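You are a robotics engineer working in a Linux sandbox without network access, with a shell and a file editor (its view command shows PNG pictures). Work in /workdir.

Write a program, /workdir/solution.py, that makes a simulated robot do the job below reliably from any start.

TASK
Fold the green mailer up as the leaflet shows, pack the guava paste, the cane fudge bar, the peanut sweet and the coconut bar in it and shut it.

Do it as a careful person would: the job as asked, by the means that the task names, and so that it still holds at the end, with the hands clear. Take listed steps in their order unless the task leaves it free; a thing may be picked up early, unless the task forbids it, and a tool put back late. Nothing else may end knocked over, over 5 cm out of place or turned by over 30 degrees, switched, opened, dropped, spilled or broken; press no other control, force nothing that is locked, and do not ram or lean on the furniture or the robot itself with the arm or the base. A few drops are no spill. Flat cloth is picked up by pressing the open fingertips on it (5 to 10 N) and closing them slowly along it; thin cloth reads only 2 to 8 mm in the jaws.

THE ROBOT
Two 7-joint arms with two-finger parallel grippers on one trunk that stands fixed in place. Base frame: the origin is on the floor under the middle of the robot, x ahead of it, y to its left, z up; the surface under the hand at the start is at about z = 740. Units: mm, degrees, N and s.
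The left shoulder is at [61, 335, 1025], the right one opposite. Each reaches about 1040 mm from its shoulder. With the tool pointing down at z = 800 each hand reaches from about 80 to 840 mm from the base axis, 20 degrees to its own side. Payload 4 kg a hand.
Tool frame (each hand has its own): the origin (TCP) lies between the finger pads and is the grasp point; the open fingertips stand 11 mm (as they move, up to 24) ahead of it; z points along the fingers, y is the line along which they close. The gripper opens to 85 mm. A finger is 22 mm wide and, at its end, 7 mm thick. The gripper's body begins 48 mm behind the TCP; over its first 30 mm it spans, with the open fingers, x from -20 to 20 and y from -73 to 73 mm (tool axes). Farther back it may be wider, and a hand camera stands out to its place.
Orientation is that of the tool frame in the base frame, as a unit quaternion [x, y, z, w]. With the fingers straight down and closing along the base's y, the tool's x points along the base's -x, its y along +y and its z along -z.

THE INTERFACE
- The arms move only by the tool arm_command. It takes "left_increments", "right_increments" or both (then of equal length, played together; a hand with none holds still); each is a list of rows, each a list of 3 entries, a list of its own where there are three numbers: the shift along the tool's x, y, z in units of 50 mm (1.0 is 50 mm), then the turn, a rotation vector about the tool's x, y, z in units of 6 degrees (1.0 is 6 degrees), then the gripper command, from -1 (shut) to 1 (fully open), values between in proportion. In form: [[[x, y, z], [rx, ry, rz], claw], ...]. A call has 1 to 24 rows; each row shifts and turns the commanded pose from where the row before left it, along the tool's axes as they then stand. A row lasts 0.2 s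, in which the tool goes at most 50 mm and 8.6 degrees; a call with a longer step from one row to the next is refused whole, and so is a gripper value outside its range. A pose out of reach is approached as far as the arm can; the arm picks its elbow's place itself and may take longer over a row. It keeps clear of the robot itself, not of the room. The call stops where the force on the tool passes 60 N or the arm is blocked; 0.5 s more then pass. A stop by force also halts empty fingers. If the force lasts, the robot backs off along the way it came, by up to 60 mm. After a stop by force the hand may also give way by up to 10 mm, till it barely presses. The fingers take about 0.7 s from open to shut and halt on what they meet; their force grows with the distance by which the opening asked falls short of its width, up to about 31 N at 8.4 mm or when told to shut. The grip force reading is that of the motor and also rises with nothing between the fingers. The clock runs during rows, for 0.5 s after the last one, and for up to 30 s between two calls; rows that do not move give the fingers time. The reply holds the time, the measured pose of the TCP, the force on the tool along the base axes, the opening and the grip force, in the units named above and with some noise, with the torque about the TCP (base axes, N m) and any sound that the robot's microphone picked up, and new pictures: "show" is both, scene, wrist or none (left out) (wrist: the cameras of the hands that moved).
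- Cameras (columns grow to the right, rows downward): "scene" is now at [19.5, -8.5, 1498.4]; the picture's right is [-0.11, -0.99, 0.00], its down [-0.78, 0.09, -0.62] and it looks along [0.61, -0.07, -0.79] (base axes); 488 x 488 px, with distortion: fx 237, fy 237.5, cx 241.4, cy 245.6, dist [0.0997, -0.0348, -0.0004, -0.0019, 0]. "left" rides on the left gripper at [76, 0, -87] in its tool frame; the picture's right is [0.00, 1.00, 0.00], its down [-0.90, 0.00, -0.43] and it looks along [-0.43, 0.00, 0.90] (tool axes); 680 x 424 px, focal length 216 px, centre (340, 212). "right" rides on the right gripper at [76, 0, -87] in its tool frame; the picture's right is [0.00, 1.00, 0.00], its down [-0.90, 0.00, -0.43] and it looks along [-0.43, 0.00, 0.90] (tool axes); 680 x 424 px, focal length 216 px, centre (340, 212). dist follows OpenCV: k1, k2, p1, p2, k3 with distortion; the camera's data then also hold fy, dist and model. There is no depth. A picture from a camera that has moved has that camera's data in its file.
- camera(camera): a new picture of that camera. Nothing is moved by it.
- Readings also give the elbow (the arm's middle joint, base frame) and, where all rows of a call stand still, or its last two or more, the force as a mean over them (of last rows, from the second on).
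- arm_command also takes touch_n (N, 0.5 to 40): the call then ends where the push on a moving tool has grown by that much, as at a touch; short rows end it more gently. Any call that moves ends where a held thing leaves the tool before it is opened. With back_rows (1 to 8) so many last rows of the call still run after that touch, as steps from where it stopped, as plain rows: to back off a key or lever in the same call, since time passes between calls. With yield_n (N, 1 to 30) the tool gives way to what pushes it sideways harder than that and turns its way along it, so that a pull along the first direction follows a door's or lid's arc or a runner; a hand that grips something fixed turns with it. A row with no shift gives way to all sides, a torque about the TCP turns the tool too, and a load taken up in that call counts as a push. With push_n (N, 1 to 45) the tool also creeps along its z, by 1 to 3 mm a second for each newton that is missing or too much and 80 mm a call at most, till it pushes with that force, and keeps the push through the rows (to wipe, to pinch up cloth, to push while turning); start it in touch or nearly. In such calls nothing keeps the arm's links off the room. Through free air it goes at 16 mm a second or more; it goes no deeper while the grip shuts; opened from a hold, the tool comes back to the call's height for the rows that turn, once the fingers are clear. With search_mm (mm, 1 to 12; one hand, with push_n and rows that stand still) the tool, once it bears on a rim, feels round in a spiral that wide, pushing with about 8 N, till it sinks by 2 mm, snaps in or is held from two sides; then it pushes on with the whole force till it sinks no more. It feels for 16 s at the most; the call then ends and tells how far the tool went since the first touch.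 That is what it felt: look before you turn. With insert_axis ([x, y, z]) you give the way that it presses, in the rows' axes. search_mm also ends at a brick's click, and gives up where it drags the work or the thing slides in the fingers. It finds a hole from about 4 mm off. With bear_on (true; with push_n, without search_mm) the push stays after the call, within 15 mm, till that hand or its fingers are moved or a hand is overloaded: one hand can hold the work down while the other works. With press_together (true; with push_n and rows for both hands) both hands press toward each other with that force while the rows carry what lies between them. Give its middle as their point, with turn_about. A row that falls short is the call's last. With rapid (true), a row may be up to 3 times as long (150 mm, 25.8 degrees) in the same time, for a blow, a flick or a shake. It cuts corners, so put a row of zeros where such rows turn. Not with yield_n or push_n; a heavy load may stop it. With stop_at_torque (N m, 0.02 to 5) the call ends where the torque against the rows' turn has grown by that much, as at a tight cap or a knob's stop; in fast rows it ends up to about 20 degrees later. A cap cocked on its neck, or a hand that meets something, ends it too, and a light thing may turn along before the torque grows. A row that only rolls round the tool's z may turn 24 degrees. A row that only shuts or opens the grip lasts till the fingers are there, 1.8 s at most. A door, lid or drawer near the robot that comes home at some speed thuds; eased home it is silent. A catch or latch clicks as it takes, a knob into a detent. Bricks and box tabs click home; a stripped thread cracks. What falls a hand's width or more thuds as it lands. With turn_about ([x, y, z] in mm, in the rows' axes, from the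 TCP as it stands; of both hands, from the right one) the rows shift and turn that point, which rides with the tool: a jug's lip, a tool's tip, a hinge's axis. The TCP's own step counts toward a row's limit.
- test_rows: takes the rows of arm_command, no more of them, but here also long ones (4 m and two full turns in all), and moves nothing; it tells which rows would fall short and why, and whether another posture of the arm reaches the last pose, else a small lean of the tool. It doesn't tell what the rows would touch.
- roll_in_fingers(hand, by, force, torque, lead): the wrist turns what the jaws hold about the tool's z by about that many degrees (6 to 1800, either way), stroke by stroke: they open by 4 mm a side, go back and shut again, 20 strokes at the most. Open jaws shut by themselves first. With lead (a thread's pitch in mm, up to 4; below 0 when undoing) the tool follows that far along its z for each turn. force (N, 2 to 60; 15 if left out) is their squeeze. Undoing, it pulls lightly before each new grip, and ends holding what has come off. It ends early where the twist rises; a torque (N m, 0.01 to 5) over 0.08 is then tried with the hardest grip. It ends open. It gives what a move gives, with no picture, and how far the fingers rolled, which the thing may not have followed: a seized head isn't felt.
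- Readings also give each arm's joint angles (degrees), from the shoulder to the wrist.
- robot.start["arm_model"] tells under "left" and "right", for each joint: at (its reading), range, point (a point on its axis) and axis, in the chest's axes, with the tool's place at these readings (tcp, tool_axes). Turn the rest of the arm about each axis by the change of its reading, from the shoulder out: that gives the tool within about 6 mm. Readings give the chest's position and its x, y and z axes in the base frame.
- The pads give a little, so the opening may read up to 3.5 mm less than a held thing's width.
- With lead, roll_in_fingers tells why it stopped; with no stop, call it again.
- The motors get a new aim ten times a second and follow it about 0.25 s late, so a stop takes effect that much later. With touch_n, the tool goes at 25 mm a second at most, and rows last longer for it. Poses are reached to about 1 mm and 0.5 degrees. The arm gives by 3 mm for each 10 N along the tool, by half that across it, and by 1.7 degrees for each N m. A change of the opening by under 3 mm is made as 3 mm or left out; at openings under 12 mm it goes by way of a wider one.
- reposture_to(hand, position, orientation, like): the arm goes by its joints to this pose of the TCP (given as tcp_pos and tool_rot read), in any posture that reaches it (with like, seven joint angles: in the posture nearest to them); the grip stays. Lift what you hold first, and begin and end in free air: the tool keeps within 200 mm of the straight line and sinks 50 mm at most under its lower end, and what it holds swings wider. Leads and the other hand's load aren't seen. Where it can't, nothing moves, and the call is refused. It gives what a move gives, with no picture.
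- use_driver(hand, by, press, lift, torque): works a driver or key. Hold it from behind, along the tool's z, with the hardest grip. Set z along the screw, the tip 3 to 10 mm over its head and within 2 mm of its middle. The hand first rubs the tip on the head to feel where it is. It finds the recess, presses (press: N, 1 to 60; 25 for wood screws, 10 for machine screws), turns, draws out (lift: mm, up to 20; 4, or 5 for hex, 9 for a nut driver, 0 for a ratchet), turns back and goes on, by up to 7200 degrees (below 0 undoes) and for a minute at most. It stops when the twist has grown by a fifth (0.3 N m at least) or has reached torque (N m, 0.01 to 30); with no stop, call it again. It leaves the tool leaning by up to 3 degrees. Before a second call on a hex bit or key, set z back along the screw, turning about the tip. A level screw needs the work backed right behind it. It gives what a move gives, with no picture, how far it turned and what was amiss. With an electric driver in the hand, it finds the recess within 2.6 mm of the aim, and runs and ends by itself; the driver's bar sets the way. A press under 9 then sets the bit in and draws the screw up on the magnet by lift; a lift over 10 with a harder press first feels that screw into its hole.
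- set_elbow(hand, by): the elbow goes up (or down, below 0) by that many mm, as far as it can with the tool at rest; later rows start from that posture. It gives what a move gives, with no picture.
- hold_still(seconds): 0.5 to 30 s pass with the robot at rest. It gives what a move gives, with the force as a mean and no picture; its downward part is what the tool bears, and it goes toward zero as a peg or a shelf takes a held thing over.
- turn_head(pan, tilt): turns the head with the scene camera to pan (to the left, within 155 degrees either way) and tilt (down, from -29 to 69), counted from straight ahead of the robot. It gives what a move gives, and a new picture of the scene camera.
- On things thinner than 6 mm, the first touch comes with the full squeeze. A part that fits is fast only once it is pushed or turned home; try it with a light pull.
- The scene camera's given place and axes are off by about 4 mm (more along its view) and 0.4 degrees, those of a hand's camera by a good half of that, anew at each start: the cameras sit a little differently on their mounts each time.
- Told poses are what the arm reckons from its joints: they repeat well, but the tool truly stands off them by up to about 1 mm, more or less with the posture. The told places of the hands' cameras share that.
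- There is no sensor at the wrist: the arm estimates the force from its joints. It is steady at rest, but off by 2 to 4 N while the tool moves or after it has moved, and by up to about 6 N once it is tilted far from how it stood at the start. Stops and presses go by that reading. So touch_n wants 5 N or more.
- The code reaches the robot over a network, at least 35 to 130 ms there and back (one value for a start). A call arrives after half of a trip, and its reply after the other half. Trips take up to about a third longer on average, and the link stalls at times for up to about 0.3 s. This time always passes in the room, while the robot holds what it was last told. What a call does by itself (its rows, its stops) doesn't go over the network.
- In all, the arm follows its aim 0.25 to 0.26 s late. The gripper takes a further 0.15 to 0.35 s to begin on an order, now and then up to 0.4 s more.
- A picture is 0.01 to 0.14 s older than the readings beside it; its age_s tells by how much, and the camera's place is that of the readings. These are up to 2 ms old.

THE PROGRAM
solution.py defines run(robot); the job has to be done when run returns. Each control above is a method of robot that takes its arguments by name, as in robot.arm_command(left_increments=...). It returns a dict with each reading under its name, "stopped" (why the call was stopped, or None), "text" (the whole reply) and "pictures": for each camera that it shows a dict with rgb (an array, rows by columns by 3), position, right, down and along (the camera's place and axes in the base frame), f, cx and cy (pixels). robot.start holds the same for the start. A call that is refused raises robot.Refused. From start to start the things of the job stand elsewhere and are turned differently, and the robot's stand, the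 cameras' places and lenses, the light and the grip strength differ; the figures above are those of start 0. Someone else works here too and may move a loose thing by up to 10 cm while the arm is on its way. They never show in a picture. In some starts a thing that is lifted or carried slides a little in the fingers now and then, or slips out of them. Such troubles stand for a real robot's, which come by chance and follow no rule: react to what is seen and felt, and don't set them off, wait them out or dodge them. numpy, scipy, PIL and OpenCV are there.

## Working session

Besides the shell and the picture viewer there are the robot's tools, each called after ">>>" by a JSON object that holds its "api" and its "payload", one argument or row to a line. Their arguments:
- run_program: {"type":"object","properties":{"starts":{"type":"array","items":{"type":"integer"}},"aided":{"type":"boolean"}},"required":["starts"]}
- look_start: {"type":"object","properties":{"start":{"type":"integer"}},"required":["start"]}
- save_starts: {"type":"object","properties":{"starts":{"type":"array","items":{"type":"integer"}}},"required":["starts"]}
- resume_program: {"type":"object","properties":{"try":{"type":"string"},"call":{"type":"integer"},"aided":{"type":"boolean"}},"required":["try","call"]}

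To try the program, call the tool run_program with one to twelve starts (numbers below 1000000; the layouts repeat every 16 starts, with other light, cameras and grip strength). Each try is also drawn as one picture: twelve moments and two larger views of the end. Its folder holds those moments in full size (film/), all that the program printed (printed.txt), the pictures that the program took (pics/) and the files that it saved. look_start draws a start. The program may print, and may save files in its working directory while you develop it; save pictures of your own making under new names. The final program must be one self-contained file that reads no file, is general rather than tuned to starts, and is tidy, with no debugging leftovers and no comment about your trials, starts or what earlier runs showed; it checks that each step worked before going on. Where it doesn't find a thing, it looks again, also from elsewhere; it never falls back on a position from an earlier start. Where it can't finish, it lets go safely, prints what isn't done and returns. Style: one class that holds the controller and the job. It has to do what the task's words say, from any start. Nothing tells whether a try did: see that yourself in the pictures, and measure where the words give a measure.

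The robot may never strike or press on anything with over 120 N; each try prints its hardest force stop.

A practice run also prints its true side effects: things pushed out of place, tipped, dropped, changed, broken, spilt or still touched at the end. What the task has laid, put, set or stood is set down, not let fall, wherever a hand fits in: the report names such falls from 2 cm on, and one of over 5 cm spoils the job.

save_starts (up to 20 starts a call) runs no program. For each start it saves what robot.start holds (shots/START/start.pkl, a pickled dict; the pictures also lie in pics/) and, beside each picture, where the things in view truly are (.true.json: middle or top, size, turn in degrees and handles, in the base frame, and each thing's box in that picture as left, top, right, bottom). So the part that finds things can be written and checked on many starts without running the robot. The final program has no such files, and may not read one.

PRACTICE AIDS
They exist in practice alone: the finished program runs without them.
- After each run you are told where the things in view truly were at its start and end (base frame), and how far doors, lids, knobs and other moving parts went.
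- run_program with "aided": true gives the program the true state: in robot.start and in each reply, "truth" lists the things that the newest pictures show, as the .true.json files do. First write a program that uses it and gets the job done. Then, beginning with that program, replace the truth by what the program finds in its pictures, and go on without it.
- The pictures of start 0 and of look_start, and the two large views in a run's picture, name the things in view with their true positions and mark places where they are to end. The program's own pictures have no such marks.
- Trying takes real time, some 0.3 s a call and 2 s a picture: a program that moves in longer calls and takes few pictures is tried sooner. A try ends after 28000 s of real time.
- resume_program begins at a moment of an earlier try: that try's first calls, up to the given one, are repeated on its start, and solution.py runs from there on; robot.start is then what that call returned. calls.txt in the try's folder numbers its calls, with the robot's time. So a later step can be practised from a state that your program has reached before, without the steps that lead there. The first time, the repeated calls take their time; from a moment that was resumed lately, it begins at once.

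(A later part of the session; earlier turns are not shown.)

```bash
cd /workdir && cat src/e_job.py
```

```text
    # ---------------------------------------------------------------- surveying the table

    def scan(self, spread=220):
        """Pictures of the table from both hands, first of its near half, then, turned round, of its far half."""
        views = []
        for x, z, tilt, yaw in ((560, 1030, 0, 0), (660, 975, -12, 179)):
            turned = {k: rot([0, 1, 0], tilt) @ rot(UP, -k * yaw) @ DOWN for k in HANDS}
            self.move_both({k: [([x, -spread * k, z], turned[k], 85)] for k in HANDS}, rest=2)
            views += [self.picture(camera) for camera in CAMERAS]
        self.move_both({k: [([540, -280 * k, 1030], DOWN)] for k in HANDS})
        return views

    def find_sweets(self, names, views=None):
        """Note where these sweets lie on the table, looking from other places for those not seen."""
        for spread in (220, 380, 130):
            views = views or self.scan(spread)
            for name in names:
                self.sweets[name] = self.sight([view for view in views if view['camera'] != 'scene'], name,
                                               (self.edge[0] + 260, 0), (240, 560))
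            self.table_views, views = views, None
            names = [name for name in names if self.sweets[name] is None]
            if not names:
                return
        raise RuntimeError('not found: ' + ', '.join(names))

    def survey(self):
        """Find the flat mailer, which also shows how the cameras sit on their mounts, the table's edge and the sweets."""
        self.state = self.robot.turn_head(pan=0, tilt=52)
        self.go_home()
        views = self.scan()
        self.box = np.array([610.0, 0, 0])
        self.search(views, 220, 180)
        self.fit(views, [], calibrate=True)
        doubt = self.fit(views, [], calibrate=True)
        green, wood = self.cover(views, [self.box])[:, 0]
        if doubt > 3 or green < 0.3 or wood > 0.1 * green:
            raise RuntimeError('the mailer is not found')
        self.edge = self.find_edge(views[1:3])
        if self.edge is None:
            raise RuntimeError("the table's edge is not found")
        self.find_sweets(list(SWEETS), views)

    def at_edge(self, inset):
        """The box pose square to the table's edge, lid away from the robot, its middle so far from the edge."""
        return np.array([self.edge[0] + inset, 0, -90 - np.degrees(np.arctan(self.edge[1]))])

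    # ---------------------------------------------------------------- handling the sweets

    @staticmethod
    def grasp(pose, lean, height, opening, closed):
        """The waypoint whose fingertips, once closed, stand so high over the table at pose (x, y, yaw)."""
        level = rot(UP, pose[2]) @ DOWN
        orientation = level @ rot([0, 1, 0], -lean)
        tip = np.array([*pose[:2], TABLE + height + 11 * sind(lean)]) + 3 * level[:, 0]
        return tip - orientation[:, 2] * reach(closed), orientation, opening

    def plan_grasp(self, name, pose, to_pack):
        """Hand, quarter turns and lean of a grasp within reach: across the width and leaning little if it can be."""
        k = 1 if pose[1] < 0 else -1
        for lean, quarter in ((12, 0), (12, 2), (12, 1), (12, 3))[:2 if to_pack else 4] + (
                () if to_pack else tuple((lean, quarter) for lean in (24, 34) for quarter in (0, 2, 1, 3))):
            yaw = wrap(pose[2] + 90 * quarter)
            position, orientation, _ = self.grasp((*pose[:2], yaw), lean, 40, 0, 40)
            if -160 <= k * yaw <= 25 + (0 if lean == 12 else 30) and np.linalg.norm(position - 310 * orientation[:, 2] - [61, -335 * k, 1025]) < 700:
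                return k, quarter, lean
        return None

    def take(self, name, plan):
        """Pick a sweet up, looking at it on the way down. Returns the hand's yaw and the width held, or None."""
        k, quarter, lean = plan
        size = SWEETS[name][1 - quarter % 2]
        opening, pose = min(85, size + 30), self.sweets[name]

        def over(height, opening):
            return self.grasp(pose + [0, 0, 90 * quarter], lean, height, opening, size)

        def hover(distance):
            position, orientation, _ = over(3, opening)
            return position - orientation[:, 2] * distance, orientation, opening

        high = hover(110)
        self.move(k, self.raised(k, max(0, TABLE + 130 - self.aim[k][0][2])), (np.r_[high[0][:2], max(high[0][2], TABLE + 125)], *high[1:]), rest=1)
        for distance in (40, 0):
            seen = self.sight([self.picture(HANDS[k])], name, pose[:2], (130, 130))
            if seen is None:
                self.move(k, hover(130))
                self.sweets[name] = None
                return None
            change = np.r_[seen[:2] - pose[:2], wrap(seen[2] - pose[2], 180)]
            pose = self.sweets[name] = pose + change
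            if np.abs(change).max() > 15:
                self.move(k, self.drawn_back(k, 20))
                return None
            self.move(k, hover(distance), step=25, rest=1)
        self.move(k, *[over(3, size + 6)] * 3, over(3, size - 3), rest=4)
        if abs(self.width(k) - size) > 4 or not self.move(k, over(32, None), step=10, rest=1, loaded=True) or self.width(k) < size - 2.4:
            self.release(k, size + 20)
            self.sweets[name] = None
            return None
        return size

    def release(self, k, opening):
        self.move(k, (None, None, min(85, opening)), rest=3)
        self.move(k, self.raised(k, 95), step=25, rest=1)

    def shift_sweet(self, name, keep_off):
        """Set a sweet down on bare table within easy reach, clear of the points to keep off."""
        plan = self.plan_grasp(name, self.sweets[name], False)
        if plan is None:
            raise RuntimeError(f'the {name} is out of reach')
        k, quarter, lean = plan
        start = self.sweets[name]
        others = [pose[:2] for other, pose in self.sweets.items() if other != name and pose is not None]
        xs, ys = np.arange(self.edge[0], 800, 10), -k * np.arange(150.0, 540, 10)
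        bare = np.max([self.from_above(view, 'wood', xs, ys, 0) for view in self.table_views], 0) > 0.5
        bare |= np.hypot(xs[:, None] - start[0], ys - start[1]) < 70
        bare = cv2.erode(bare.astype(np.uint8), np.ones((9, 9)), borderValue=0)
        places = [place for place in np.array([(xs[i], ys[j]) for i, j in np.argwhere(bare)]).reshape(-1, 2)
                  if place[0] < 720 and np.linalg.norm(keep_off - place, axis=1).min() > 52
                  and all(np.linalg.norm(other - place) > 100 for other in others)]
        if not places:
            raise RuntimeError(f'there is no free place for the {name}')
        place = min(places, key=lambda place: np.linalg.norm(place - start[:2]))
        size = self.take(name, plan)
        if size is None:
            return
        yaw = -k * 70 * (quarter % 2)
        carried = all(self.move(k, self.grasp((*place, yaw), lean, height, None, size), step=step, loaded=True)
                      for height, step in ((32, 25), (3, 8)))
        self.release(k, size + 16)
        self.sweets[name] = np.array([*place, yaw - 90 * quarter]) if carried else None

    def pack_sweet(self, name, plan):
        """Put a sweet in the box, across it. The first two lie on the floor and the others on them."""
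        k = plan[0]
        size = self.take(name, plan)
        if size is None:
            return
        u = (-29, 27, -31, 30)[len(self.packed)]
        floor = 2 * SKIN + (SWEETS[self.packed[-2]][2] if len(self.packed) > 1 else 0)
        yaw = self.box[2] + 90

        def held(u, v, height):
            return self.grasp((*self.at(u, v, 0)[:2], yaw), 12, height, None, size)

        self.sweets[name] = None
        carried = (self.move(k, held(200 * k, -20, 32), held(190 * k, -20, 80), held(u, 2, 80), step=30, loaded=True)
                   and self.move(k, held(u, 2, floor + 17), step=20, loaded=True)
                   and self.move(k, held(u, 2, floor + 3), step=6, loaded=True))
        self.move(k, (None, None, size + 7), rest=3)
        self.move(k, (np.r_[self.aim[k][0][:2], TABLE + 125],), step=25, rest=1)
        inside = self.sight([self.picture(HANDS[k])], name, self.box[:2], (40, 75), floor)
        self.move(k, held(230 * k, -20, 120))
        if carried or inside is not None:
            self.packed.append(name)

    def pack(self):
        for name in SWEETS:
            for _ in range(7):
                if name in self.packed:
                    break
                if self.sweets[name] is None:
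                    self.find_sweets([name])
                plan = self.plan_grasp(name, self.sweets[name], True)
                if plan is None:
                    self.shift_sweet(name, self.zone([(-200, 200, -150, 330)], self.box))
                else:
                    self.pack_sweet(name, plan)
            if name not in self.packed:
                raise RuntimeError(f'the {name} is not in the box')

    # ---------------------------------------------------------------- bringing the blank to the table's edge

    @staticmethod
    def zone(rectangles, box):
        """Points of the table all over these rectangles (u from, u to, v from, v to) at a box pose."""
        points = [(u, v) for u0, u1, v0, v1 in rectangles for u in np.linspace(u0, u1, 25) for v in np.linspace(v0, v1, 25)]
        return points @ rot(UP, box[2])[:2, :2].T + box[:2]

    def route(self, goal):
        """Poses through which the blank slides. A wide turn is made where little of it hangs over the edge."""
        goal = np.r_[goal[:2], self.box[2] + wrap(goal[2] - self.box[2])]
        stops = [self.box, goal]
        if abs(goal[2] - self.box[2]) > 45:
            yaws = np.linspace(self.box[2], goal[2], 8)
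            stops[1:1] = [np.r_[[self.edge[0] + 175, 0] - rot(UP, yaw)[:2, :2] @ PIVOT, yaw] for yaw in yaws]
        return stops

    def clear_way(self, stops):
        """Shift the sweets that lie where the blank will slide or the hands will work."""
        poses = [a + (b - a) * part for a, b in zip(stops, stops[1:]) for part in np.linspace(0, 1, 8)]
        swept = np.vstack([self.rim[1][::2, :2] @ rot(UP, pose[2])[:2, :2].T + pose[:2] for pose in poses])
        keep_off = np.vstack([swept, self.zone(WORK_ZONE, stops[-1])])
        shifted = False
        for name, (length, width, *_) in SWEETS.items():
            for _ in range(5):
                if self.sweets[name] is None:
                    self.find_sweets([name])
                pose = self.sweets[name]
                local = np.abs((keep_off - pose[:2]) @ rot(UP, pose[2])[:2, :2])
                if not (local < [length / 2 + 8, width / 2 + 8]).all(1).any():
                    break
                self.shift_sweet(name, keep_off)
                shifted = True
            else:
                raise RuntimeError(f'the {name} stays in the way')
        return shifted

    def drag(self, k, stops, watcher):
        """Slide the mailer through these poses under hand k, which presses on it, while the other hand watches."""
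        for _ in range(4):
            position, orientation = self.aim[k]
            local = self.axes().T @ (position - self.at(0, 0, 0))
            way = [(np.array([*stop[:2], TABLE]) + rot(UP, stop[2]) @ local, rot(UP, stop[2] - self.box[2]) @ orientation)
                   for stop in stops]
            heading = way[-1][0] - [(position,), *way][-2][0]
            way.append((way[-1][0] + heading * 4 / max(np.linalg.norm(heading), 4),))
            self.move(k, *way, step=15, turn=5)
            self.move(k, (np.r_[self.pose(k)[0][:2], self.aim[k][0][2]],))
            self.box, stops = stops[-1], stops[-1:]
            self.look(watcher)
            if np.linalg.norm((self.box - stops[0]) * [1, 0.4, 2]) < 3.5:
                return
        raise RuntimeError('the mailer does not slide to its place')

    def position(self):
        """Slide the blank to where its front wall overhangs the table's edge."""
        watch = (np.array([self.edge[0] + 170, 270, 960]), rot([1, 0, 0], -18) @ DOWN, 85)
        for _ in range(4):
            stops = self.route(self.at_edge(50))
            self.clear_way(stops)
            turn = stops[-1][2] - stops[0][2]
            orientation = rot(UP, -max(turn, 0)) @ DOWN
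            self.move_both({-1: [watch], 1: [self.raised(1, max(0, TABLE + 130 - self.aim[1][0][2])),
                                             self.tip_at(*PIVOT, 120, orientation, 76)]})
            self.look(-1, 1)
            if np.abs(self.box - stops[0]).max() > 10:
                continue
            self.move(1, self.tip_at(*PIVOT, 12, orientation, 76), step=30)
            self.move(1, self.tip_at(*PIVOT, -11, orientation, 76), step=8)
            self.look(-1)
            if np.abs(self.box - stops[0]).max() > 10:
                self.move(1, self.raised(1, 130))
                continue
            self.drag(1, stops[1:], -1)
            self.move(1, self.raised(1, 20), step=10)
            self.go_home()
            return
        raise RuntimeError('the mailer does not stay where it is')

    # ---------------------------------------------------------------- folding the walls

    def watch(self, *hands, check=()):
        """Take these hands to their perches and look."""
        self.move_both({k: [self.perch(k)] for k in hands}, rest=1)
        return self.look(*hands, check=check)

    def press(self, k, u, v, orientation, depth=18, above=30):
        """Hold the base down with the shut fingertips; the arm's spring makes some 30 N of the depth."""
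        self.move(k, self.touch((u, v, above), -UP, orientation), self.touch((u, v, 8), -UP, orientation))
        self.move(k, self.touch((u, v, 2 * SKIN - depth), -UP, orientation), step=10)
        if self.pose(k)[0][2] - self.aim[k][0][2] < depth / 2:
            raise RuntimeError('the hand does not bear on the mailer')

    def inside(self, k):
        return abs((self.axes().T @ (self.aim[k][0] - self.at(0, 0, 0)))[0]) < 80

    def hold(self, k):
        """Hold the base down from side k, between the raised walls."""
        self.move(k, self.raised(k, max(0, TABLE + (40 if self.inside(k) else 110) - self.aim[k][0][2])))
        self.press(k, 28 * k, 3, self.lean(k, 18, -25), depth=17, above=70)

    def let_go(self, k):
        self.move(k, self.drawn_back(k, 110), self.touch((200 * k, -10, 130), -UP, self.lean(k, 15)))

    def back_wall(self):
        """Rock the blank on the table's edge to get a finger under the lid, and lift lid and wall with it."""
        self.watch(1, -1, check=['back'])
        if np.abs((self.box - self.at_edge(50)) * [1, 0.3, 2]).max() > 9:
            self.position()
            self.watch(1, -1)
        low, middle, high = self.lean(1, 62, 10, -80), self.lean(1, 50, 30, -60), self.lean(1, 30, 30, -30)
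        rocking = self.lean(-1, 20, -90)

        def behind(angle, u, radius, orientation):
            normal = np.array([0, -sind(angle), cosd(angle)])
< truncated lines 287-337 >
...d(88)])

        def behind(angle):
            def blend(*values):
                return np.interp(angle, [0, 60, 100, 160], values)

            along = np.array([k * cosd(angle), 0, 0]) + inward * sind(angle)
            normal = inward * cosd(angle) - [k * sind(angle), 0, 0]
            orientation = (self.lean(k, blend(50, 45, 35, 28), blend(12, 0, -20, -45)) if end > 0 else
                           self.lean(k, blend(21, 25, 25, 22), blend(-70, -25, 0, 20)))
            point = [89.5 * k, 54 * end, SKIN] + up * blend(12, 16, 16, 11) + along * blend(38, 38, 38, 36)
            return self.touch(point - SKIN * normal, normal, orientation)

        start, side = behind(-36), self.axes() @ [k * (end > 0), 0, 0]
        self.move(k, (start[0] + 70 * side + 75 * UP, *start[1:]), (start[0] + 45 * side + 8 * UP,), start)
        self.move(k, *map(behind, (*range(0, 166, 15), 174)), step=15, rest=8)
        self.move(k, *map(behind, (149, 124, 99, 74, 60)), step=20)
        self.move(k, self.shifted(k, 45 * k, 0, 10), self.shifted(k, 0, 0, 60))

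    def ears(self, k):
        names = [('back ear', k), ('front ear', k)]
        if not self.inside(-k):
            if self.inside(k):
                self.let_go(k)
            self.hold(-k)
            self.watch(k)
        for name, end in zip(names, (1, -1)):
            if self.angles[name] < 60:
                self.ear(k, end)
                self.angles[name] = 90
        self.watch(k, check=names)
        if min(self.angles[name] for name in names) < 60:
            raise RuntimeError('an ear is not turned in')

    def square(self):
        """Press the front and back walls upright again, and slide the box out until its sides overhang the edge."""
        if not self.inside(1):
            self.watch(1, -1)
            self.hold(1)
        pushing = self.lean(-1, 20)

        def tip(u, v, h):
            return self.tip_at(-u, v, h, pushing)

        self.move(-1, tip(190, -70, 135), tip(70, -95, 90), tip(70, -95, 35))
        self.move(-1, tip(70, -64, 35), tip(70, -64, 35), tip(70, -64, 35), tip(70, -90, 35), step=10)
        self.move(-1, tip(175, -70, 135), tip(175, 115, 135), tip(108, 115, 135))
        self.move(-1, tip(108, 58, 135), tip(108, 58, 135), tip(108, 58, 135), tip(108, 100, 135), step=15)
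        self.move(-1, tip(175, 100, 135))
        self.angles.update(front=87, back=87)
        self.watch(-1)
        if min(self.angles['front'], self.angles['back']) < 80:
            raise RuntimeError('the front and back walls are not upright')
        self.drag(1, [self.at_edge(20)], -1)

    def finger_at(self, k, u, h, lean, opening, behind, v=-12):
        """The waypoint that puts the inner finger's tip, so far behind its pad, at a point on side k."""
        position, orientation, _ = self.tip_at(u * k, v, h, self.lean(k, lean), opening)
        return position - k * orientation[:, 1] * (opening / 2 + behind), orientation, opening

    def side_wall(self, k):
        """Lift the side from below, hook one finger over it, roll it in and pinch it together."""
        lifting = self.lean(k, 40)

        def under(u, h):
            return self.tip_at(u * k, -45, h, lifting)

        def outside(angle, radius, lean, opening=0, v=-12):
            return self.finger_at(k, 93 + radius * cosd(angle) + SKIN * sind(angle),
                                  SKIN + radius * sind(angle) - SKIN * cosd(angle), lean, opening, 7, v)

        def over(angle, radius, lean):
            return self.finger_at(k, 93 - radius * sind(angle), 59 + radius * cosd(angle), lean, 48, 7)

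        def within(u, h, opening, lean=0):
            return self.finger_at(k, u, h, lean, opening, 0)

        self.move(k, under(250, 70), under(240, -12), under(224, -28), step=30)
        self.move(k, under(204, -28), under(200, 15), outside(20, 102, 40, v=-38), outside(35, 102, 40, v=-28),
                  outside(50, 104, 40, v=-20), outside(65, 107, 45), outside(80, 109, 48), outside(90, 109, 50), step=15)
        self.move(k, outside(90, 109, 50, 48), step=9, rest=2)
        self.move(k, over(15, 49, 46), over(30, 47, 39), over(45, 45, 31), over(60, 43, 22), over(75, 42, 14),
                  within(56, 59, 48, 8), within(56, 48, 48, 4), step=10)
        self.move(k, within(55, 35, 44), within(56, 23, 41), step=6, rest=1)
        self.move(k, within(62, 16, 34), within(69, 12, 26), step=4, rest=2)
        self.move(k, within(77, 11, 18), step=4, rest=2)
        self.move(k, within(89.5, 10, 0), step=5, rest=4)
        for _ in range(6):
            if self.width(k) < 11.5:
                break
            self.wait(1)
        self.angles.update({(name, k): 90 for name in ('outer', 'top', 'inner')})
        if not 6 < self.width(k) < 11.5:
            raise RuntimeError('the side wall does not close')
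        self.move(k, (None, None, 44), rest=4)
        self.move(k, self.raised(k, 72))

    def seat(self, k):
        """Press on the side wall's top until its tabs click into their slots."""
        pressing, clicks = self.lean(k, 10), self.clicks
        self.move(k, self.tip_at(88 * k, -8, 80, pressing), rest=3)
        for v, depth in ((-8, 49), (-24, 46), (16, 46)):
            self.move(k, *[self.tip_at(88 * k, v, h, pressing) for h in (70, 64, 56, depth)], step=8, rest=2)
            self.move(k, self.tip_at(88 * k, v, 80, pressing))
            if self.clicks >= clicks + 2:
                return
        raise RuntimeError("the side wall's tabs do not click home")

    def astride(self, k, h, opening):
        return self.at(89.5 * k, -8, h + TIP), self.lean(k), opening

    def pinch_wall(self, k):
        """Hold the box down by a finished side wall."""
        self.move(k, self.astride(k, 85, 36), rest=2)
        self.move(k, self.astride(k, 35, 36), self.astride(k, 35, 0), step=25, rest=3)
        if not 6 < self.width(k) < 13:
            raise RuntimeError('the side wall is not between the fingers')
        self.move(k, self.astride(k, 31, 0))

    def left_side(self):
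        if not self.inside(1):
            self.watch(1, -1)
            self.hold(1)
        self.side_wall(-1)
        self.seat(-1)

    def right_side(self):
        self.pinch_wall(-1)
        self.let_go(1)
        self.watch(1)
        self.side_wall(1)
        self.seat(1)

    def carry_in(self):
        """Move the box by its left wall from the table's edge to where it is packed and shut."""
        goal = np.array([max(590, self.edge[0] + 80), 0, -90])
        if self.grip[-1] > 0 or self.width(-1) < 6:
            self.watch(1, -1)
            self.pinch_wall(-1)
        self.move(1, self.raised(1, 40), self.tip_at(260, -10, 140, self.lean(1, 15)))
        self.move(-1, self.astride(-1, 40, 0))
        self.box = goal
        self.move(-1, self.astride(-1, 40, 0), self.astride(-1, 34, 0), step=25)
        self.move(-1, self.astride(-1, 34, 40), rest=4)
        self.move(-1, self.astride(-1, 130, 40), self.tip_at(-230, -20, 130, self.lean(-1), 40))
        self.go_home()
        self.watch(1, -1)
        if np.abs(self.box - goal).max() > 20:
            raise RuntimeError('the box is not where it was to go')

    # ---------------------------------------------------------------- shutting the lid

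    @staticmethod
    def lid_axes(angle):
        """The lid's hinge, the way along the lid from it and the lid's inward normal."""
        return np.array([0, 54, 59.25]), np.array([0, -sind(angle), cosd(angle)]), np.array([0, -cosd(angle), -sind(angle)])

    def tool_axes(self, x, z):
        return self.axes() @ np.column_stack([x, np.cross(z, x), z])

    def on_wing(self, k, fold, lid, height=68, opening=0):
        hinge, along, inward = self.lid_axes(lid)
        wing = np.array([k * cosd(fold), 0, 0]) + inward * sind(fold)
        return self.at(*(hinge + [83 * k, 0, 0] + wing * 26 + along * (height + TIP))), self.tool_axes(-wing, -along), opening

    def on_tuck(self, fold, u=66, opening=0):
        hinge, along, inward = self.lid_axes(HALF_SHUT)
        tuck = along * cosd(fold) + inward * sind(fold)
        return self.at(*(hinge + along * 105 + tuck * 41 + [u + TIP, 0, 0])), self.tool_axes(-tuck, [-1, 0, 0]), opening

    def brace(self, lid, back=1, up=0):
        """The left hand lying on the lid with its fingertips behind the back wall, so that lid and box both stay."""
        hinge, along, inward = self.lid_axes(lid - 36)
        return self.at(*(hinge + [0, back, up] - inward * 11.5 + along * (TIP - 17))), self.tool_axes([1, 0, 0], -along), 0

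    def edge_at(self, point, into, orientation):
        """The waypoint at which the fingertips' leading edge, going along into, is at a point."""
        x, y, _ = orientation.T @ self.axes() @ into
        return self.at(*point) - orientation @ [11 * np.tanh(3 * x), 7 * np.tanh(3 * y), TIP], orientation, 0

    def has_card(self, k):
        return 1.2 < self.width(k) < 6

    def fold_wings(self):
        """Pinch both wings, fold them in and lean the lid by them until they are inside the walls."""
        self.watch(1, -1, check=['lid', ('wing', 1), ('wing', -1), 'tuck'])
        lid, folds = self.angles['lid'], {k: self.angles['wing', k] for k in HANDS}
        self.move_both({k: [(self.at(260 * k, 0, 300),)] for k in HANDS})
        for k in HANDS:
            self.reposture(k, self.aim[k][0], self.on_wing(k, 0, 0)[1], ELBOW_OUT_CAMERA_IN)
        self.move_both({k: [self.on_wing(k, folds[k], lid, 125, 40)] for k in HANDS})
        self.move_both({k: [self.on_wing(k, folds[k], lid, 68, 40), self.on_wing(k, folds[k], lid)] for k in HANDS}, step=20, rest=4)
        if not all(map(self.has_card, HANDS)):
            raise RuntimeError('a wing is not between the fingers')
        self.move_both({k: [self.on_wing(k, fold, lid) for fold in np.linspace(folds[k], 93, 9)[1:]] for k in HANDS}, turn=6)
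        self.move_both({k: [self.on_wing(k, 93, angle) for angle in np.linspace(lid, HALF_SHUT, 9)[1:]]
                        + [self.on_wing(k, 90, HALF_SHUT)] for k in HANDS}, turn=4, rest=2)
        if not all(map(self.has_card, HANDS)):
            raise RuntimeError('a wing has slipped from the fingers')

    def leave_wing(self, k):
        self.move(k, self.on_wing(k, 90, HALF_SHUT, 68, 16), rest=3)
        self.move(k, self.on_wing(k, 90, HALF_SHUT, 125, 16), step=20)

    def fold_tuck(self):
        """The right hand takes the tuck flap and folds it, while the left changes over to bracing the lid."""
        start = self.angles['tuck']
        self.leave_wing(1)
        self.move(1, self.shifted(1, 70, 0, 0), self.on_tuck(start, 130, 50))
        self.move(1, self.on_tuck(start, 66, 50), self.on_tuck(start), step=20, rest=4)
        if not self.has_card(1):
            raise RuntimeError('the tuck flap is not between the fingers')
        self.leave_wing(-1)
        above = self.brace(HALF_SHUT, 25, 60)
        self.move(-1, self.shifted(-1, -70, 0, 0), (self.at(-170, 10, 190), *above[1:]),
                  (above[0] + self.axes() @ [-100, 0, 20],), above)
        self.move(-1, self.brace(HALF_SHUT, 12, 8), self.brace(HALF_SHUT), step=15)
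        self.move(1, *map(self.on_tuck, np.linspace(start, 95, 13)[1:]), turn=2, rest=5)
        self.move(1, *map(self.on_tuck, np.linspace(95, 58, 5)[1:]), turn=3)
        self.move(1, self.on_tuck(58, 66, 24), rest=3)
        self.move(1, self.on_tuck(58, 130, 24))

    def close_lid(self):
        """A fingertip steers the tuck flap inside the front wall as the lid comes down; then the lid is pressed home."""
        steering = self.lean(1, 58, -40, 130)

        def on_flap(lid, fold, radius=45):
            hinge, along, inward = self.lid_axes(lid)
            normal = inward * cosd(fold) - along * sind(fold)
            point = hinge + along * 105 + (along * cosd(fold) + inward * sind(fold)) * radius - normal * SKIN
            return self.edge_at(point, normal, steering)

        def on_lid(h):
            return self.edge_at((0, -44, h), -UP, self.brace(HALF_SHUT)[1])

        self.move(1, (self.at(150, -90, 170), steering, 0), on_flap(HALF_SHUT, 10))
        self.move(1, *[on_flap(HALF_SHUT, fold, min(45, 72 - 0.295 * fold)) for fold in range(40, 121, 10)], step=8)
        self.move_both({1: [on_flap(60, 120, 36), on_flap(64, 118, 33), on_flap(69, 112, 27)],
                        -1: [self.brace(60), self.brace(64), self.brace(69)]}, step=12)
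        self.move(1, self.shifted(1, 15, -25, 10), self.shifted(1, 120, -30, 30))
        self.move(-1, self.brace(76), self.brace(83), self.brace(88), turn=3)
        self.move(-1, self.brace(80, 10, 25), self.brace(HALF_SHUT, 0, 60), on_lid(110), on_lid(85))
        self.move(-1, on_lid(60), on_lid(50), step=5, rest=5)
        self.move(-1, self.raised(-1, 100))

    def shut(self):
        self.fold_wings()
        self.fold_tuck()
        self.close_lid()
        self.angles.update({'lid': 90, 'tuck': 90, ('wing', 1): 90, ('wing', -1): 90})
        self.go_home()
        self.watch(1, -1, check=['lid', 'tuck', ('wing', 1), ('wing', -1)])
        if min(self.angles[name] for name in ('lid', 'tuck', ('wing', 1), ('wing', -1))) < 80:
            raise RuntimeError('the lid is not shut')
        self.move_both({k: [self.raised(k, 100)] for k in HANDS})

    # ---------------------------------------------------------------- the whole job

    def steps(self):
        return [('finding the things', self.survey),
                ("bringing the mailer to the table's edge", self.position),
                ('raising the back wall', self.back_wall),
                ('raising the front wall', self.front_wall),
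                ('turning the right ears in', lambda: self.ears(1)),
                ('turning the left ears in', lambda: self.ears(-1)),
                ('squaring the walls', self.square),
                ('rolling the left side in', self.left_side),
                ('rolling the right side in', self.right_side),
                ('moving the box back from the edge', self.carry_in),
                ('packing the sweets', self.pack),
                ('shutting the lid', self.shut)]

    def attempt(self, what, step):
        """Do a step; after trouble, clear the hands and try it again."""
        for _ in range(3):
            try:
                step()
                return True
            except (RuntimeError, self.robot.Refused) as trouble:
                print(f'Trouble in {what}: {trouble}')
            try:
                self.withdraw()
            except (RuntimeError, self.robot.Refused) as trouble:
                print(f'Trouble in clearing the hands: {trouble}')
        return False

    def work(self):
        steps = self.steps()
        for index, (what, step) in enumerate(steps):
            if not self.attempt(what, step):
                print('Not done: ' + '; '.join(what for what, _ in steps[index:]))
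                return
        print('The mailer is folded, packed and shut.')


def run(robot):
    Job(robot).work()
```

```bash
cd /workdir && sed -n 280,345p src/e_job.py
```

```text
            self.position()
            self.watch(1, -1)
        low, middle, high = self.lean(1, 62, 10, -80), self.lean(1, 50, 30, -60), self.lean(1, 30, 30, -30)
        rocking = self.lean(-1, 20, -90)

        def behind(angle, u, radius, orientation):
            normal = np.array([0, -sind(angle), cosd(angle)])
            point = np.array([u, 54 + radius * cosd(angle), SKIN + radius * sind(angle)]) - SKIN * normal
            return self.touch(point, normal, orientation)

        self.move_both({-1: [self.touch((-15, -97, 30), -UP, rocking)],
                        1: [self.touch((175, 190, 70), -UP, low), self.touch((160, 186, 4), -UP, low)]})
        self.move(-1, self.touch((-15, -97, -11), -UP, rocking), step=8)
        self.move(1, self.touch((108, 176, 4), -UP, low), step=25)
        self.move(-1, self.touch((-15, -97, 30), -UP, rocking), step=15)
        self.press(-1, -42, -20, self.lean(-1, 57, -75, 15), above=40)
        self.move(1, *[behind(angle, 105, 128, low) for angle in (20, 35, 50)], step=15)
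        self.move(1, behind(65, 108, 128, low), behind(80, 108, 126, low), behind(95, 108, 122, middle), step=20)
        self.move(1, behind(105, 85, 100, middle), behind(115, 60, 70, high), behind(122, 45, 50, high),
                  *[behind(angle, 45, 46, high) for angle in (130, 145, 159)], step=15)
        self.wait(CREASE_TIME)
        self.move(1, behind(120, 45, 46, high), behind(100, 70, 46, middle), behind(85, 125, 50, middle),
                  behind(70, 175, 60, middle), step=20)
        self.angles['back'] = 85
        self.watch(1, check=['back'])
        if self.angles['back'] < 65:
            raise RuntimeError('the back wall does not stand')

    def front_wall(self):
        """Lift the overhanging front wall from below."""
        holding, pushing = self.lean(-1, 40, -5), self.lean(1, 35, -90)

        def corner(v, h):
            return self.at(28, v, h) - pushing @ [-11, 0, TIP], pushing

        def outside(angle):
            normal = np.array([0, sind(angle), cosd(angle)])
            return self.touch(np.array([28, -54 - 44 * cosd(angle), SKIN + 44 * sind(angle)]) - SKIN * normal, normal, pushing)

        self.move_both({-1: [self.raised(-1, 25), self.touch((-40, -10, 40), -UP, self.lean(-1, 35, -30)),
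                             self.touch((-50, 17, 30), -UP, holding)],
                        1: [self.touch((150, -80, 110), -UP, self.lean(1, 10, -90)), self.touch((28, -135, 40), -UP, pushing)]})
        self.press(-1, -50, 17, holding)
        self.move(1, corner(-122, 0), corner(-100, -28), step=20)
        self.move(1, corner(-92, -28), corner(-92, 14), *map(outside, (*range(45, 136, 15), 147, 157)), step=12)
        self.wait(CREASE_TIME)
        self.move(1, *map(outside, (120, 100, 80, 60)), step=20)
        self.move(1, self.raised(1, 70))
        self.hold(-1)
        self.angles['front'] = 86
        self.move(1, self.touch((200, -50, 125), -UP, self.lean(1, 20, -20)))
        self.watch(1, check=['front'])
        if self.angles['front'] < 65:
            raise RuntimeError('the front wall does not stand')

    def ear(self, k, end):
        """Push the ear on side k at the front (-1) or back (1) flat against its wall; it springs back to square."""
        up, inward = np.array([0, end * cosd(88), sind(88)]), np.array([0, -end * sind(88), cosd(88)])

        def behind(angle):
            def blend(*values):
                return np.interp(angle, [0, 60, 100, 160], values)

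            along = np.array([k * cosd(angle), 0, 0]) + inward * sind(angle)
            normal = inward * cosd(angle) - [k * sind(angle), 0, 0]
            orientation = (self.lean(k, blend(50, 45, 35, 28), blend(12, 0, -20, -45)) if end > 0 else
```

```bash
cd /workdir && cat src/c_vision.py src/d_vision2.py
```

```text
    # ---------------------------------------------------------------- pictures

    def picture(self, camera):
        return self.view(camera, self.robot.camera(camera=camera)['pictures'][camera])

    @staticmethod
    def view(camera, picture):
        """A picture with its camera's data and with what in it is green card and what is table."""
        rgb = np.asarray(picture['rgb'], np.float32)
        red, green, blue = cv2.split(cv2.GaussianBlur(rgb, (0, 0), 0.8))
        tint = (green - red) / (green + red + 12)
        wood = (tint < -0.04) & (red > blue + 14)
        return dict(camera=camera, rgb=rgb, place=np.array(picture['position'], float),
                    axes=np.array([picture['right'], picture['down'], picture['along']], float),
                    focal=np.array([picture['f'], picture.get('fy', picture['f'])], float),
                    centre=np.array([picture['cx'], picture['cy']]) - 0.5, lens=picture.get('dist'),
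                    contrast=rgb[..., 1] - rgb[..., 0],
                    green=((tint > 0.06) & (green > blue + 2)).astype(np.float32),
                    wood=wood.astype(np.float32), table=np.median(rgb[wood] if wood.any() else rgb[0], 0))

    def project(self, view, points, mount=None):
        """Pixels and depths of points. mount: how the camera sits off its told place (mm) and axes (degrees)."""
        mount = self.mount[view['camera']] if mount is None else mount
        local = ((points - view['place']) @ view['axes'].T - mount[:3]) @ cv2.Rodrigues(np.radians(mount[3:]))[0]
        depth = local[..., 2]
        x, y = np.moveaxis(np.clip(local[..., :2] / np.maximum(depth, 1)[..., None], -20, 20), -1, 0)
        if view['lens'] is not None:
            k1, k2, p1, p2, k3 = view['lens']
            r = np.minimum(x * x + y * y, 2.5)
            gain = 1 + r * (k1 + r * (k2 + r * k3))
            x, y = x * gain + 2 * p1 * x * y + p2 * (r + 2 * x * x), y * gain + p1 * (r + 2 * y * y) + 2 * p2 * x * y
        pixels = np.stack([x, y], -1) * view['focal'] + view['centre']
        return pixels, depth

    @staticmethod
    def read(image, pixels):
        """The image's values at an array (rows, columns, 2) of pixels, zero outside it."""
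        return cv2.remap(image, pixels.astype(np.float32), None, cv2.INTER_LINEAR)

    def from_above(self, view, layer, xs, ys, height):
        """A layer of the view, laid on a level plane: rows along xs, columns along ys."""
        grid = np.stack(np.broadcast_arrays(xs[:, None], ys[None], TABLE + height), -1)
        pixels, depth = self.project(view, grid)
        pixels[depth < 10] = -9
        return self.read(view[layer], pixels)

    # ---------------------------------------------------------------- finding the mailer

    @staticmethod
    def samples():
        """Points along the panels' outlines (panel, point, outward normal) and on their faces (panel, point)."""
        rim, face = [], []
        for index, (*_, outline) in enumerate(PANELS.values()):
            corners = np.array(outline, float)
            for a, b in zip(corners, np.roll(corners, -1, 0)):
                length = np.linalg.norm(b - a)
                normal = np.array([b[1] - a[1], a[0] - b[0]]) / length
                normal *= np.sign(normal @ (a - corners.mean(0)))
                count = int(length // 5) + 1
                rim += [(index, *(a + (b - a) * (i + 0.5) / count), 0, *normal, 0) for i in range(count)]
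            contour = corners.astype(np.float32)
            face += [(index, u, v, 0) for u in range(-209, 212, 22) for v in range(-99, 269, 22)
                     if cv2.pointPolygonTest(contour, (u, v), True) > 2]
        rim, face = np.array(rim), np.array(face, float)
        return (rim[:, 0].astype(int), rim[:, 1:4], rim[:, 4:]), (face[:, 0].astype(int), face[:, 1:])

    @staticmethod
    def fold(box, angles):
        """Turn and shift of each panel, for a box pose (x, y, yaw) and the creases' angles."""
        placed = {'base': (rot(UP, box[2]), np.array([box[0], box[1], TABLE + SKIN]))}
        for name, (parent, point, axis, _) in list(PANELS.items())[1:]:
            turn, shift = placed[parent]
            bend, point = rot([*axis, 0], angles[name]), np.array([*point, 0.0])
            placed[name] = turn @ bend, shift + turn @ (point - bend @ point)
        return [np.array(part) for part in zip(*placed.values())]

    def outline(self, view, folded, pick=slice(None)):
        """Outline points of the panels' faces toward the camera, and the outward normals there."""
        panel, point, normal = (part[pick] for part in self.rim)
        turn, shift = folded[0][panel], folded[1][panel]
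        points = np.einsum('nij,nj->ni', turn, point) + shift
        side = np.sign(np.sum((view['place'] - points) * turn[:, :, 2], 1))
        return points + SKIN * side[:, None] * turn[:, :, 2], np.einsum('nij,nj->ni', turn, normal)

    def silhouette(self, view, folded):
        pixels, depth = self.project(view, self.outline(view, folded)[0])
        mask = np.zeros(view['green'].shape, np.uint8)
        for index in range(len(PANELS)):
            corners = pixels[(self.rim[0] == index) & (depth > 10)]
            if len(corners) > 2:
                cv2.fillPoly(mask, [np.round(corners * 8).astype(np.int32)], 1, shift=3)
        return mask

    def match(self, view, folded, window):
        """Where the picture turns from green to wood, within window mm of the expected silhouette."""
        points, normals = self.outline(view, folded)
        pixels, depth = self.project(view, points)
        along = np.cross(folded[0][self.rim[0]][:, :, 2], normals)
        across = (self.project(view, points + along)[0] - pixels) @ [[0, 1], [-1, 0]]
        across /= np.linalg.norm(across, axis=1)[:, None] + 1e-9
        across *= np.sign(np.sum(across * (self.project(view, points + normals)[0] - pixels), 1))[:, None]
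        covered = self.read(self.silhouette(view, folded), pixels[:, None] + across[:, None] * [[-2.5], [2], [4]])
        pick = np.flatnonzero((depth > 40) & (covered[:, 0] > 0) & (covered[:, 1:].max(1) == 0))
        if not len(pick):
            return pick, pixels[pick], across[pick], depth[pick]
        pixels, across, scale = pixels[pick], across[pick], depth[pick] / view['focal'][0]
        offsets = np.arange(-30, 30.1, 0.5)
        line = pixels[:, None] + across[:, None] * offsets[:, None]
        inside = np.float32([[0, 1, 1, 1, 1, 0, 0, 0, 0, 0, 0, 0, 0]]) / 4
        contrast = self.read(view['contrast'], line)
        step = cv2.filter2D(contrast, -1, np.float32([[1, 2, 3, 3, 2, 0, -2, -3, -3, -2, -1]]) / 11)
        clear = ((cv2.filter2D(self.read(view['green'], line), -1, inside) > 0.6)
                 & (cv2.filter2D(self.read(view['wood'], line), -1, inside[:, ::-1]) > 0.6))
        far = np.abs(offsets) / np.clip(window / scale, 2, 26)[:, None]
        peak = (step >= np.roll(step, 1, 1)) & (step > np.roll(step, -1, 1))
        score = step * (clear & peak & (far < 1)) * (1 - 0.5 * far)
        rows = np.flatnonzero(score.max(1) > 8)
        best = score.argmax(1)[rows]
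        before, at, after = (step[rows, best + i] for i in (-1, 0, 1))
        offset = offsets[best] + 0.25 * (before - after) / (before - 2 * at + after)
        return pick[rows], pixels[rows] + across[rows] * offset[:, None], across[rows], scale[rows]

    def fit(self, views, loose, calibrate=False):
        """Fit the box pose, the loose creases and, on request, the cameras' mounts to the green outline.

        Returns how uncertain the pose is left (mm).
        """
        cameras = CAMERAS if calibrate else ()
        spread = np.r_[10, 10, 5, [6] * len(loose), np.ravel([np.repeat([4, 0.4] if camera == 'scene' else [2.3, 0.25], 3)
                                                              for camera in cameras])]
        prior = np.r_[self.box, [self.angles[name] for name in loose], np.zeros(6 * len(cameras))]

        def unpack(x):
            mounts = dict(zip(cameras, x[3 + len(loose):].reshape(-1, 6)))
            return x[:3], {**self.angles, **dict(zip(loose, x[3:]))}, {**self.mount, **mounts}

        def misses(x):
            box, angles, mounts = unpack(x)
            folded, parts = self.fold(box, angles), []
            for view, (pick, seen, across, scale) in zip(views, matches):
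                pixels = self.project(view, self.outline(view, folded, pick)[0], mounts[view['camera']])[0]
                parts.append(np.sum((pixels - seen) * across, 1) * scale / np.hypot(0.6, 0.4 * scale))
            return np.concatenate(parts)

        x = prior.copy()
        for window in (14, 8, 5, 3):
            box, angles, self.mount = unpack(x)
            matches = [self.match(view, self.fold(box, angles), window) for view in views]
            miss = misses(x)
            slope = np.array([(misses(x + 0.01 * spread * unit) - miss) / 0.01 for unit in np.eye(len(x))]).T
            change = np.zeros(len(x))
            for softness in np.geomspace(window, window / 3, 6):
                weight = 0.25 / (1 + ((miss + slope @ change) / softness) ** 2) ** 2
                normal = slope.T @ (slope * weight[:, None]) + np.eye(len(x))
                change = -np.linalg.solve(normal, slope.T @ (weight * miss) + (x - prior) / spread)
            x += change * spread
        self.box, self.angles, self.mount = unpack(x)
        return np.max(np.sqrt(np.diag(np.linalg.inv(normal)))[:3] * spread[:3] * [1, 1, 2])

    def cover(self, views, boxes):
        """For each box pose, the shares of the card's area that the views show as green and as wood."""
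        turn, shift = self.fold(np.zeros(3), self.angles)
        panel, point = self.face
        u, v, z = (np.einsum('nij,nj->ni', turn[panel], point) + shift[panel]).T
        x, y, yaw = np.asarray(boxes).T[:, :, None]
        points = np.stack(np.broadcast_arrays(x + u * cosd(yaw) - v * sind(yaw), y + u * sind(yaw) + v * cosd(yaw), z), -1)
        shares = np.zeros((2, len(points)))
        for view in views:
            pixels, depth = self.project(view, points)
            pixels[depth < 10] = -9
            shares += [self.read(view[layer], pixels).mean(1) for layer in ('green', 'wood')]
        return shares / len(views)

    def search(self, views, span, turn):
        """Coarse to fine search for the box pose, within span mm and turn degrees of the one believed."""
        for shift_step, turn_step in ((span / 6, min(8, turn / 3)), (span / 24, 2.5), (2.5, 1)):
            shifts = np.arange(-span, span + 0.1, shift_step)
            grid = np.stack(np.meshgrid(shifts, shifts, np.arange(-turn, turn + 0.1, turn_step)), -1).reshape(-1, 3)
            green, wood = self.cover(views, self.box + grid)
            self.box = self.box + grid[np.argmax(green - wood - 1e-5 * np.abs(grid).sum(1))]
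            span, turn = shift_step * 1.25, turn_step * 1.25

    def likeliest(self, views, name, candidates):
        """The angle of a crease as believed, unless one of the candidates explains the pictures clearly better."""
        values = []
        for view in views:
            pixel_area = (np.linalg.norm(view['place'] - self.at(0, 0, 30)) / view['focal'][0]) ** 2
            value = 1.3 * view['green'] - 0.7 * view['wood'] - 0.3 * (view['rgb'].max(2) > 70)
            values.append(value * min(pixel_area, 3))
        candidates, scores = [self.angles[name], *candidates], []
        for angle in candidates:
            folded = self.fold(self.box, {**self.angles, name: angle})
            scores.append(sum(value[self.silhouette(view, folded) > 0].sum() for view, value in zip(views, values)))
        scores[0] += 400
        return candidates[int(np.argmax(scores))]

    def look(self, *hands, check=()):
        """Find the mailer anew with the head's and these hands' cameras, and measure the creases to check."""
        views = [self.picture(camera) for camera in ('scene', *(HANDS[k] for k in hands))]
        loose = [name for name, angle in self.angles.items() if name in ('front', 'back', 'lid') and angle > 20]
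        if self.angles['back'] > 20:
            loose = list(dict.fromkeys([*loose, 'lid', ('wing', 1), ('wing', -1)]))
        fits = []
        start = self.box, self.angles
        for wide in (False, True):
            self.box, self.angles = start[0], dict(start[1])
            if wide:
                self.search(views, 132, 40)
                if np.abs(self.box - fits[0][1]).max() < 7:
                    break
            for name in check:
                self.angles[name] = self.likeliest(views, name, range(-10, 101, 10))
            doubt = self.fit(views, loose)
            green, wood = self.cover(views, [self.box])[:, 0]
            fits.append((green - wood - 0.04 * wide, self.box, self.angles, doubt))
        score, self.box, self.angles, doubt = max(fits, key=lambda fit: fit[0])
        if hands and (score < 0.2 or doubt > 3):
            self.box, self.angles = start
            raise RuntimeError('the mailer is not seen clearly')
        return views

    # ---------------------------------------------------------------- finding the sweets and the table's edge

    @staticmethod
    def wrapper(name, points, blur):
        """The light parts of a sweet's top at points in its own plane, less their mean, and which points count."""
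        length, width, _, printed = SWEETS[name][:4]
        a, b = points[..., 0], points[..., 1]

        def block(half_length, half_width, offset=0.0):
            return 0.5 - 0.5 * np.tanh(np.maximum(np.abs(a) - half_length, np.abs(b - offset) - half_width) / blur)

        model, used = block(length / 2, width / 2), block(length / 2 + 7, width / 2 + 7) > 0.5
        if printed:
            model = (block(length / 2 - 2.2, width / 2 - 2.2) - block(length / 2 - 3.4, width / 2 - 3.4)
                     + 0.55 * block(25, 3.3, 3) + 0.4 * block(19, 2, -9.3))
            used = block(length / 2 + 1, width / 2 + 1) > 0.5
        return used * (model - model[used].mean()), used

    def tops(self, view, name, centre, span, step, floor):
        """The level of a sweet's top seen from above: its xs and ys, its log colours and its light parts."""
        height, printed = SWEETS[name][2:4]
        xs, ys = (c + np.arange(-s, s + 0.1, step) for c, s in zip(centre, span))
        top = np.log(self.from_above(view, 'rgb', xs, ys, floor + height) + 10)
        light = cv2.GaussianBlur(top[..., 1], (0, 0), 1 / step)
        disc = cv2.getStructuringElement(cv2.MORPH_ELLIPSE, (int(14 / step) | 1,) * 2)
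        return xs, ys, top, cv2.morphologyEx(light, cv2.MORPH_TOPHAT, disc) if printed else light

    def spot(self, view, name, centre, span, floor=0.0):
        """How well (0 to 1) the best match for a sweet within span of centre fits, and its pose (x, y, yaw)."""
        printed, *ranges = SWEETS[name][3:]
        xs, ys, top, light = self.tops(view, name, centre, np.add(span, 46), 2.0, floor)
        fitting = cv2.erode(top.max(2), np.ones((13, 13))) > np.log(45)
        tint = (cv2.blur(top, (13, 13)) - np.log(view['table'] + 10)) @ [[1, -1], [-1, 2], [0, -1]]
        for values, (low, high) in zip(np.moveaxis(tint, -1, 0), ranges):
            fitting &= (low < values) & (values < high)
        grid = np.stack(np.meshgrid(*[np.arange(-46, 47, 2.0)] * 2, indexing='ij'), -1)
        yaws, scores = range(0, 360 if printed else 180, 10), []
        for yaw in yaws:
            model, used = self.wrapper(name, grid @ rot(UP, yaw)[:2, :2], 2.0)
            mean, square, product = (cv2.filter2D(image, -1, kernel.astype(np.float32)) for image, kernel in
                                     ((light, used / used.sum()), (light ** 2, used / used.sum()), (light, model)))
            scores.append(fitting * product / np.sqrt((square - mean ** 2 + 0.04 ** 2) * used.sum() * np.sum(model ** 2)))
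        scores, found = np.array(scores)[:, 23:-23, 23:-23], [(0.0, None)]
        while len(found) < 5 and scores.max() > 0.3:
            turn, i, j = np.unravel_index(np.argmax(scores), scores.shape)
            found.append(self.settle(view, name, np.array([xs[i + 23], ys[j + 23], yaws[turn]]), floor))
            scores[:, max(0, i - 12):i + 13, max(0, j - 12):j + 13] = 0
        return max(found, key=lambda match: match[0])

    def settle(self, view, name, pose, floor):
        """Refine a sweet's pose; its match is that of the worst fitting half of its top."""
        light = self.tops(view, name, pose[:2], (60, 60), 1.0, floor)[3]
        grid = np.stack(np.meshgrid(np.arange(-41, 41.1), np.arange(-27, 27.1)), -1)
        model, used = self.wrapper(name, grid, 1.6)

        def likeness(change, part):
            seen = self.read(light, (grid @ rot(UP, pose[2] + change[2])[:2, :2].T + change[:2] + 60)[..., ::-1])[part]
            return np.mean((seen - seen.mean()) * model[part]) / np.sqrt((seen.var() + 0.04 ** 2) * model[part].var())

        change = minimize(lambda change: -likeness(change, used), np.zeros(3), method='Nelder-Mead', options=dict(
            initial_simplex=np.vstack([np.zeros(3), np.diag([1.5, 1.5, 4])]), xatol=0.1)).x
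        return min(likeness(change, used & (side * grid[..., i] > 0)) for i in (0, 1) for side in (1, -1)), pose + change

    def sight(self, views, name, centre, span, floor=0.0):
        """The pose of a sweet in the view that shows it best, or None."""
        score, pose = max((self.spot(view, name, centre, span, floor) for view in views), key=lambda match: match[0])
        return pose if score > (0.35 if SWEETS[name][3] else 0.7) else None

    def find_edge(self, views):
        """The table's front edge as x at y = 0 and its slope dx/dy, or None."""
        xs, ys = np.arange(300.0, 600), np.arange(-320.0, 321, 8)
        points = []
        for view in views:
            rgb = cv2.blur(self.from_above(view, 'rgb', xs, ys, 0), (1, 3))
            redness = (rgb[..., 0] - rgb[..., 2]) * (rgb[..., 0] > rgb[..., 1])
            wood = cv2.blur(self.from_above(view, 'wood', xs, ys, 0), (1, 25))
            shown = self.from_above({**view, 'all': np.ones_like(view['wood'])}, 'all', xs, ys, 0) > 0.99
            bare = cv2.dilate(self.from_above(view, 'green', xs, ys, 0), np.ones((15, 1))) == 0
            step = (np.roll(redness, -3, 0) - np.roll(redness, 3, 0)) * (np.roll(wood, -16, 0) > 0.9) * np.roll(shown, 6, 0) * bare
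            step[:8] = step[-30:] = 0
            step = cv2.GaussianBlur(step, (1, 7), 0)
            points += [(xs[step[:, j].argmax()], y) for j, y in enumerate(ys) if step[:, j].max() > 15]
        if len(points) < 20:
            return None
        x, y = np.array(points).T
        near = max((np.abs(x - x0 - slope * y) < 2.5 for slope in np.arange(-0.15, 0.15, 0.01) for x0 in xs[::2]), key=np.sum)
        return np.polyfit(y[near], x[near], 1)[::-1] if near.sum() >= 20 else None
```

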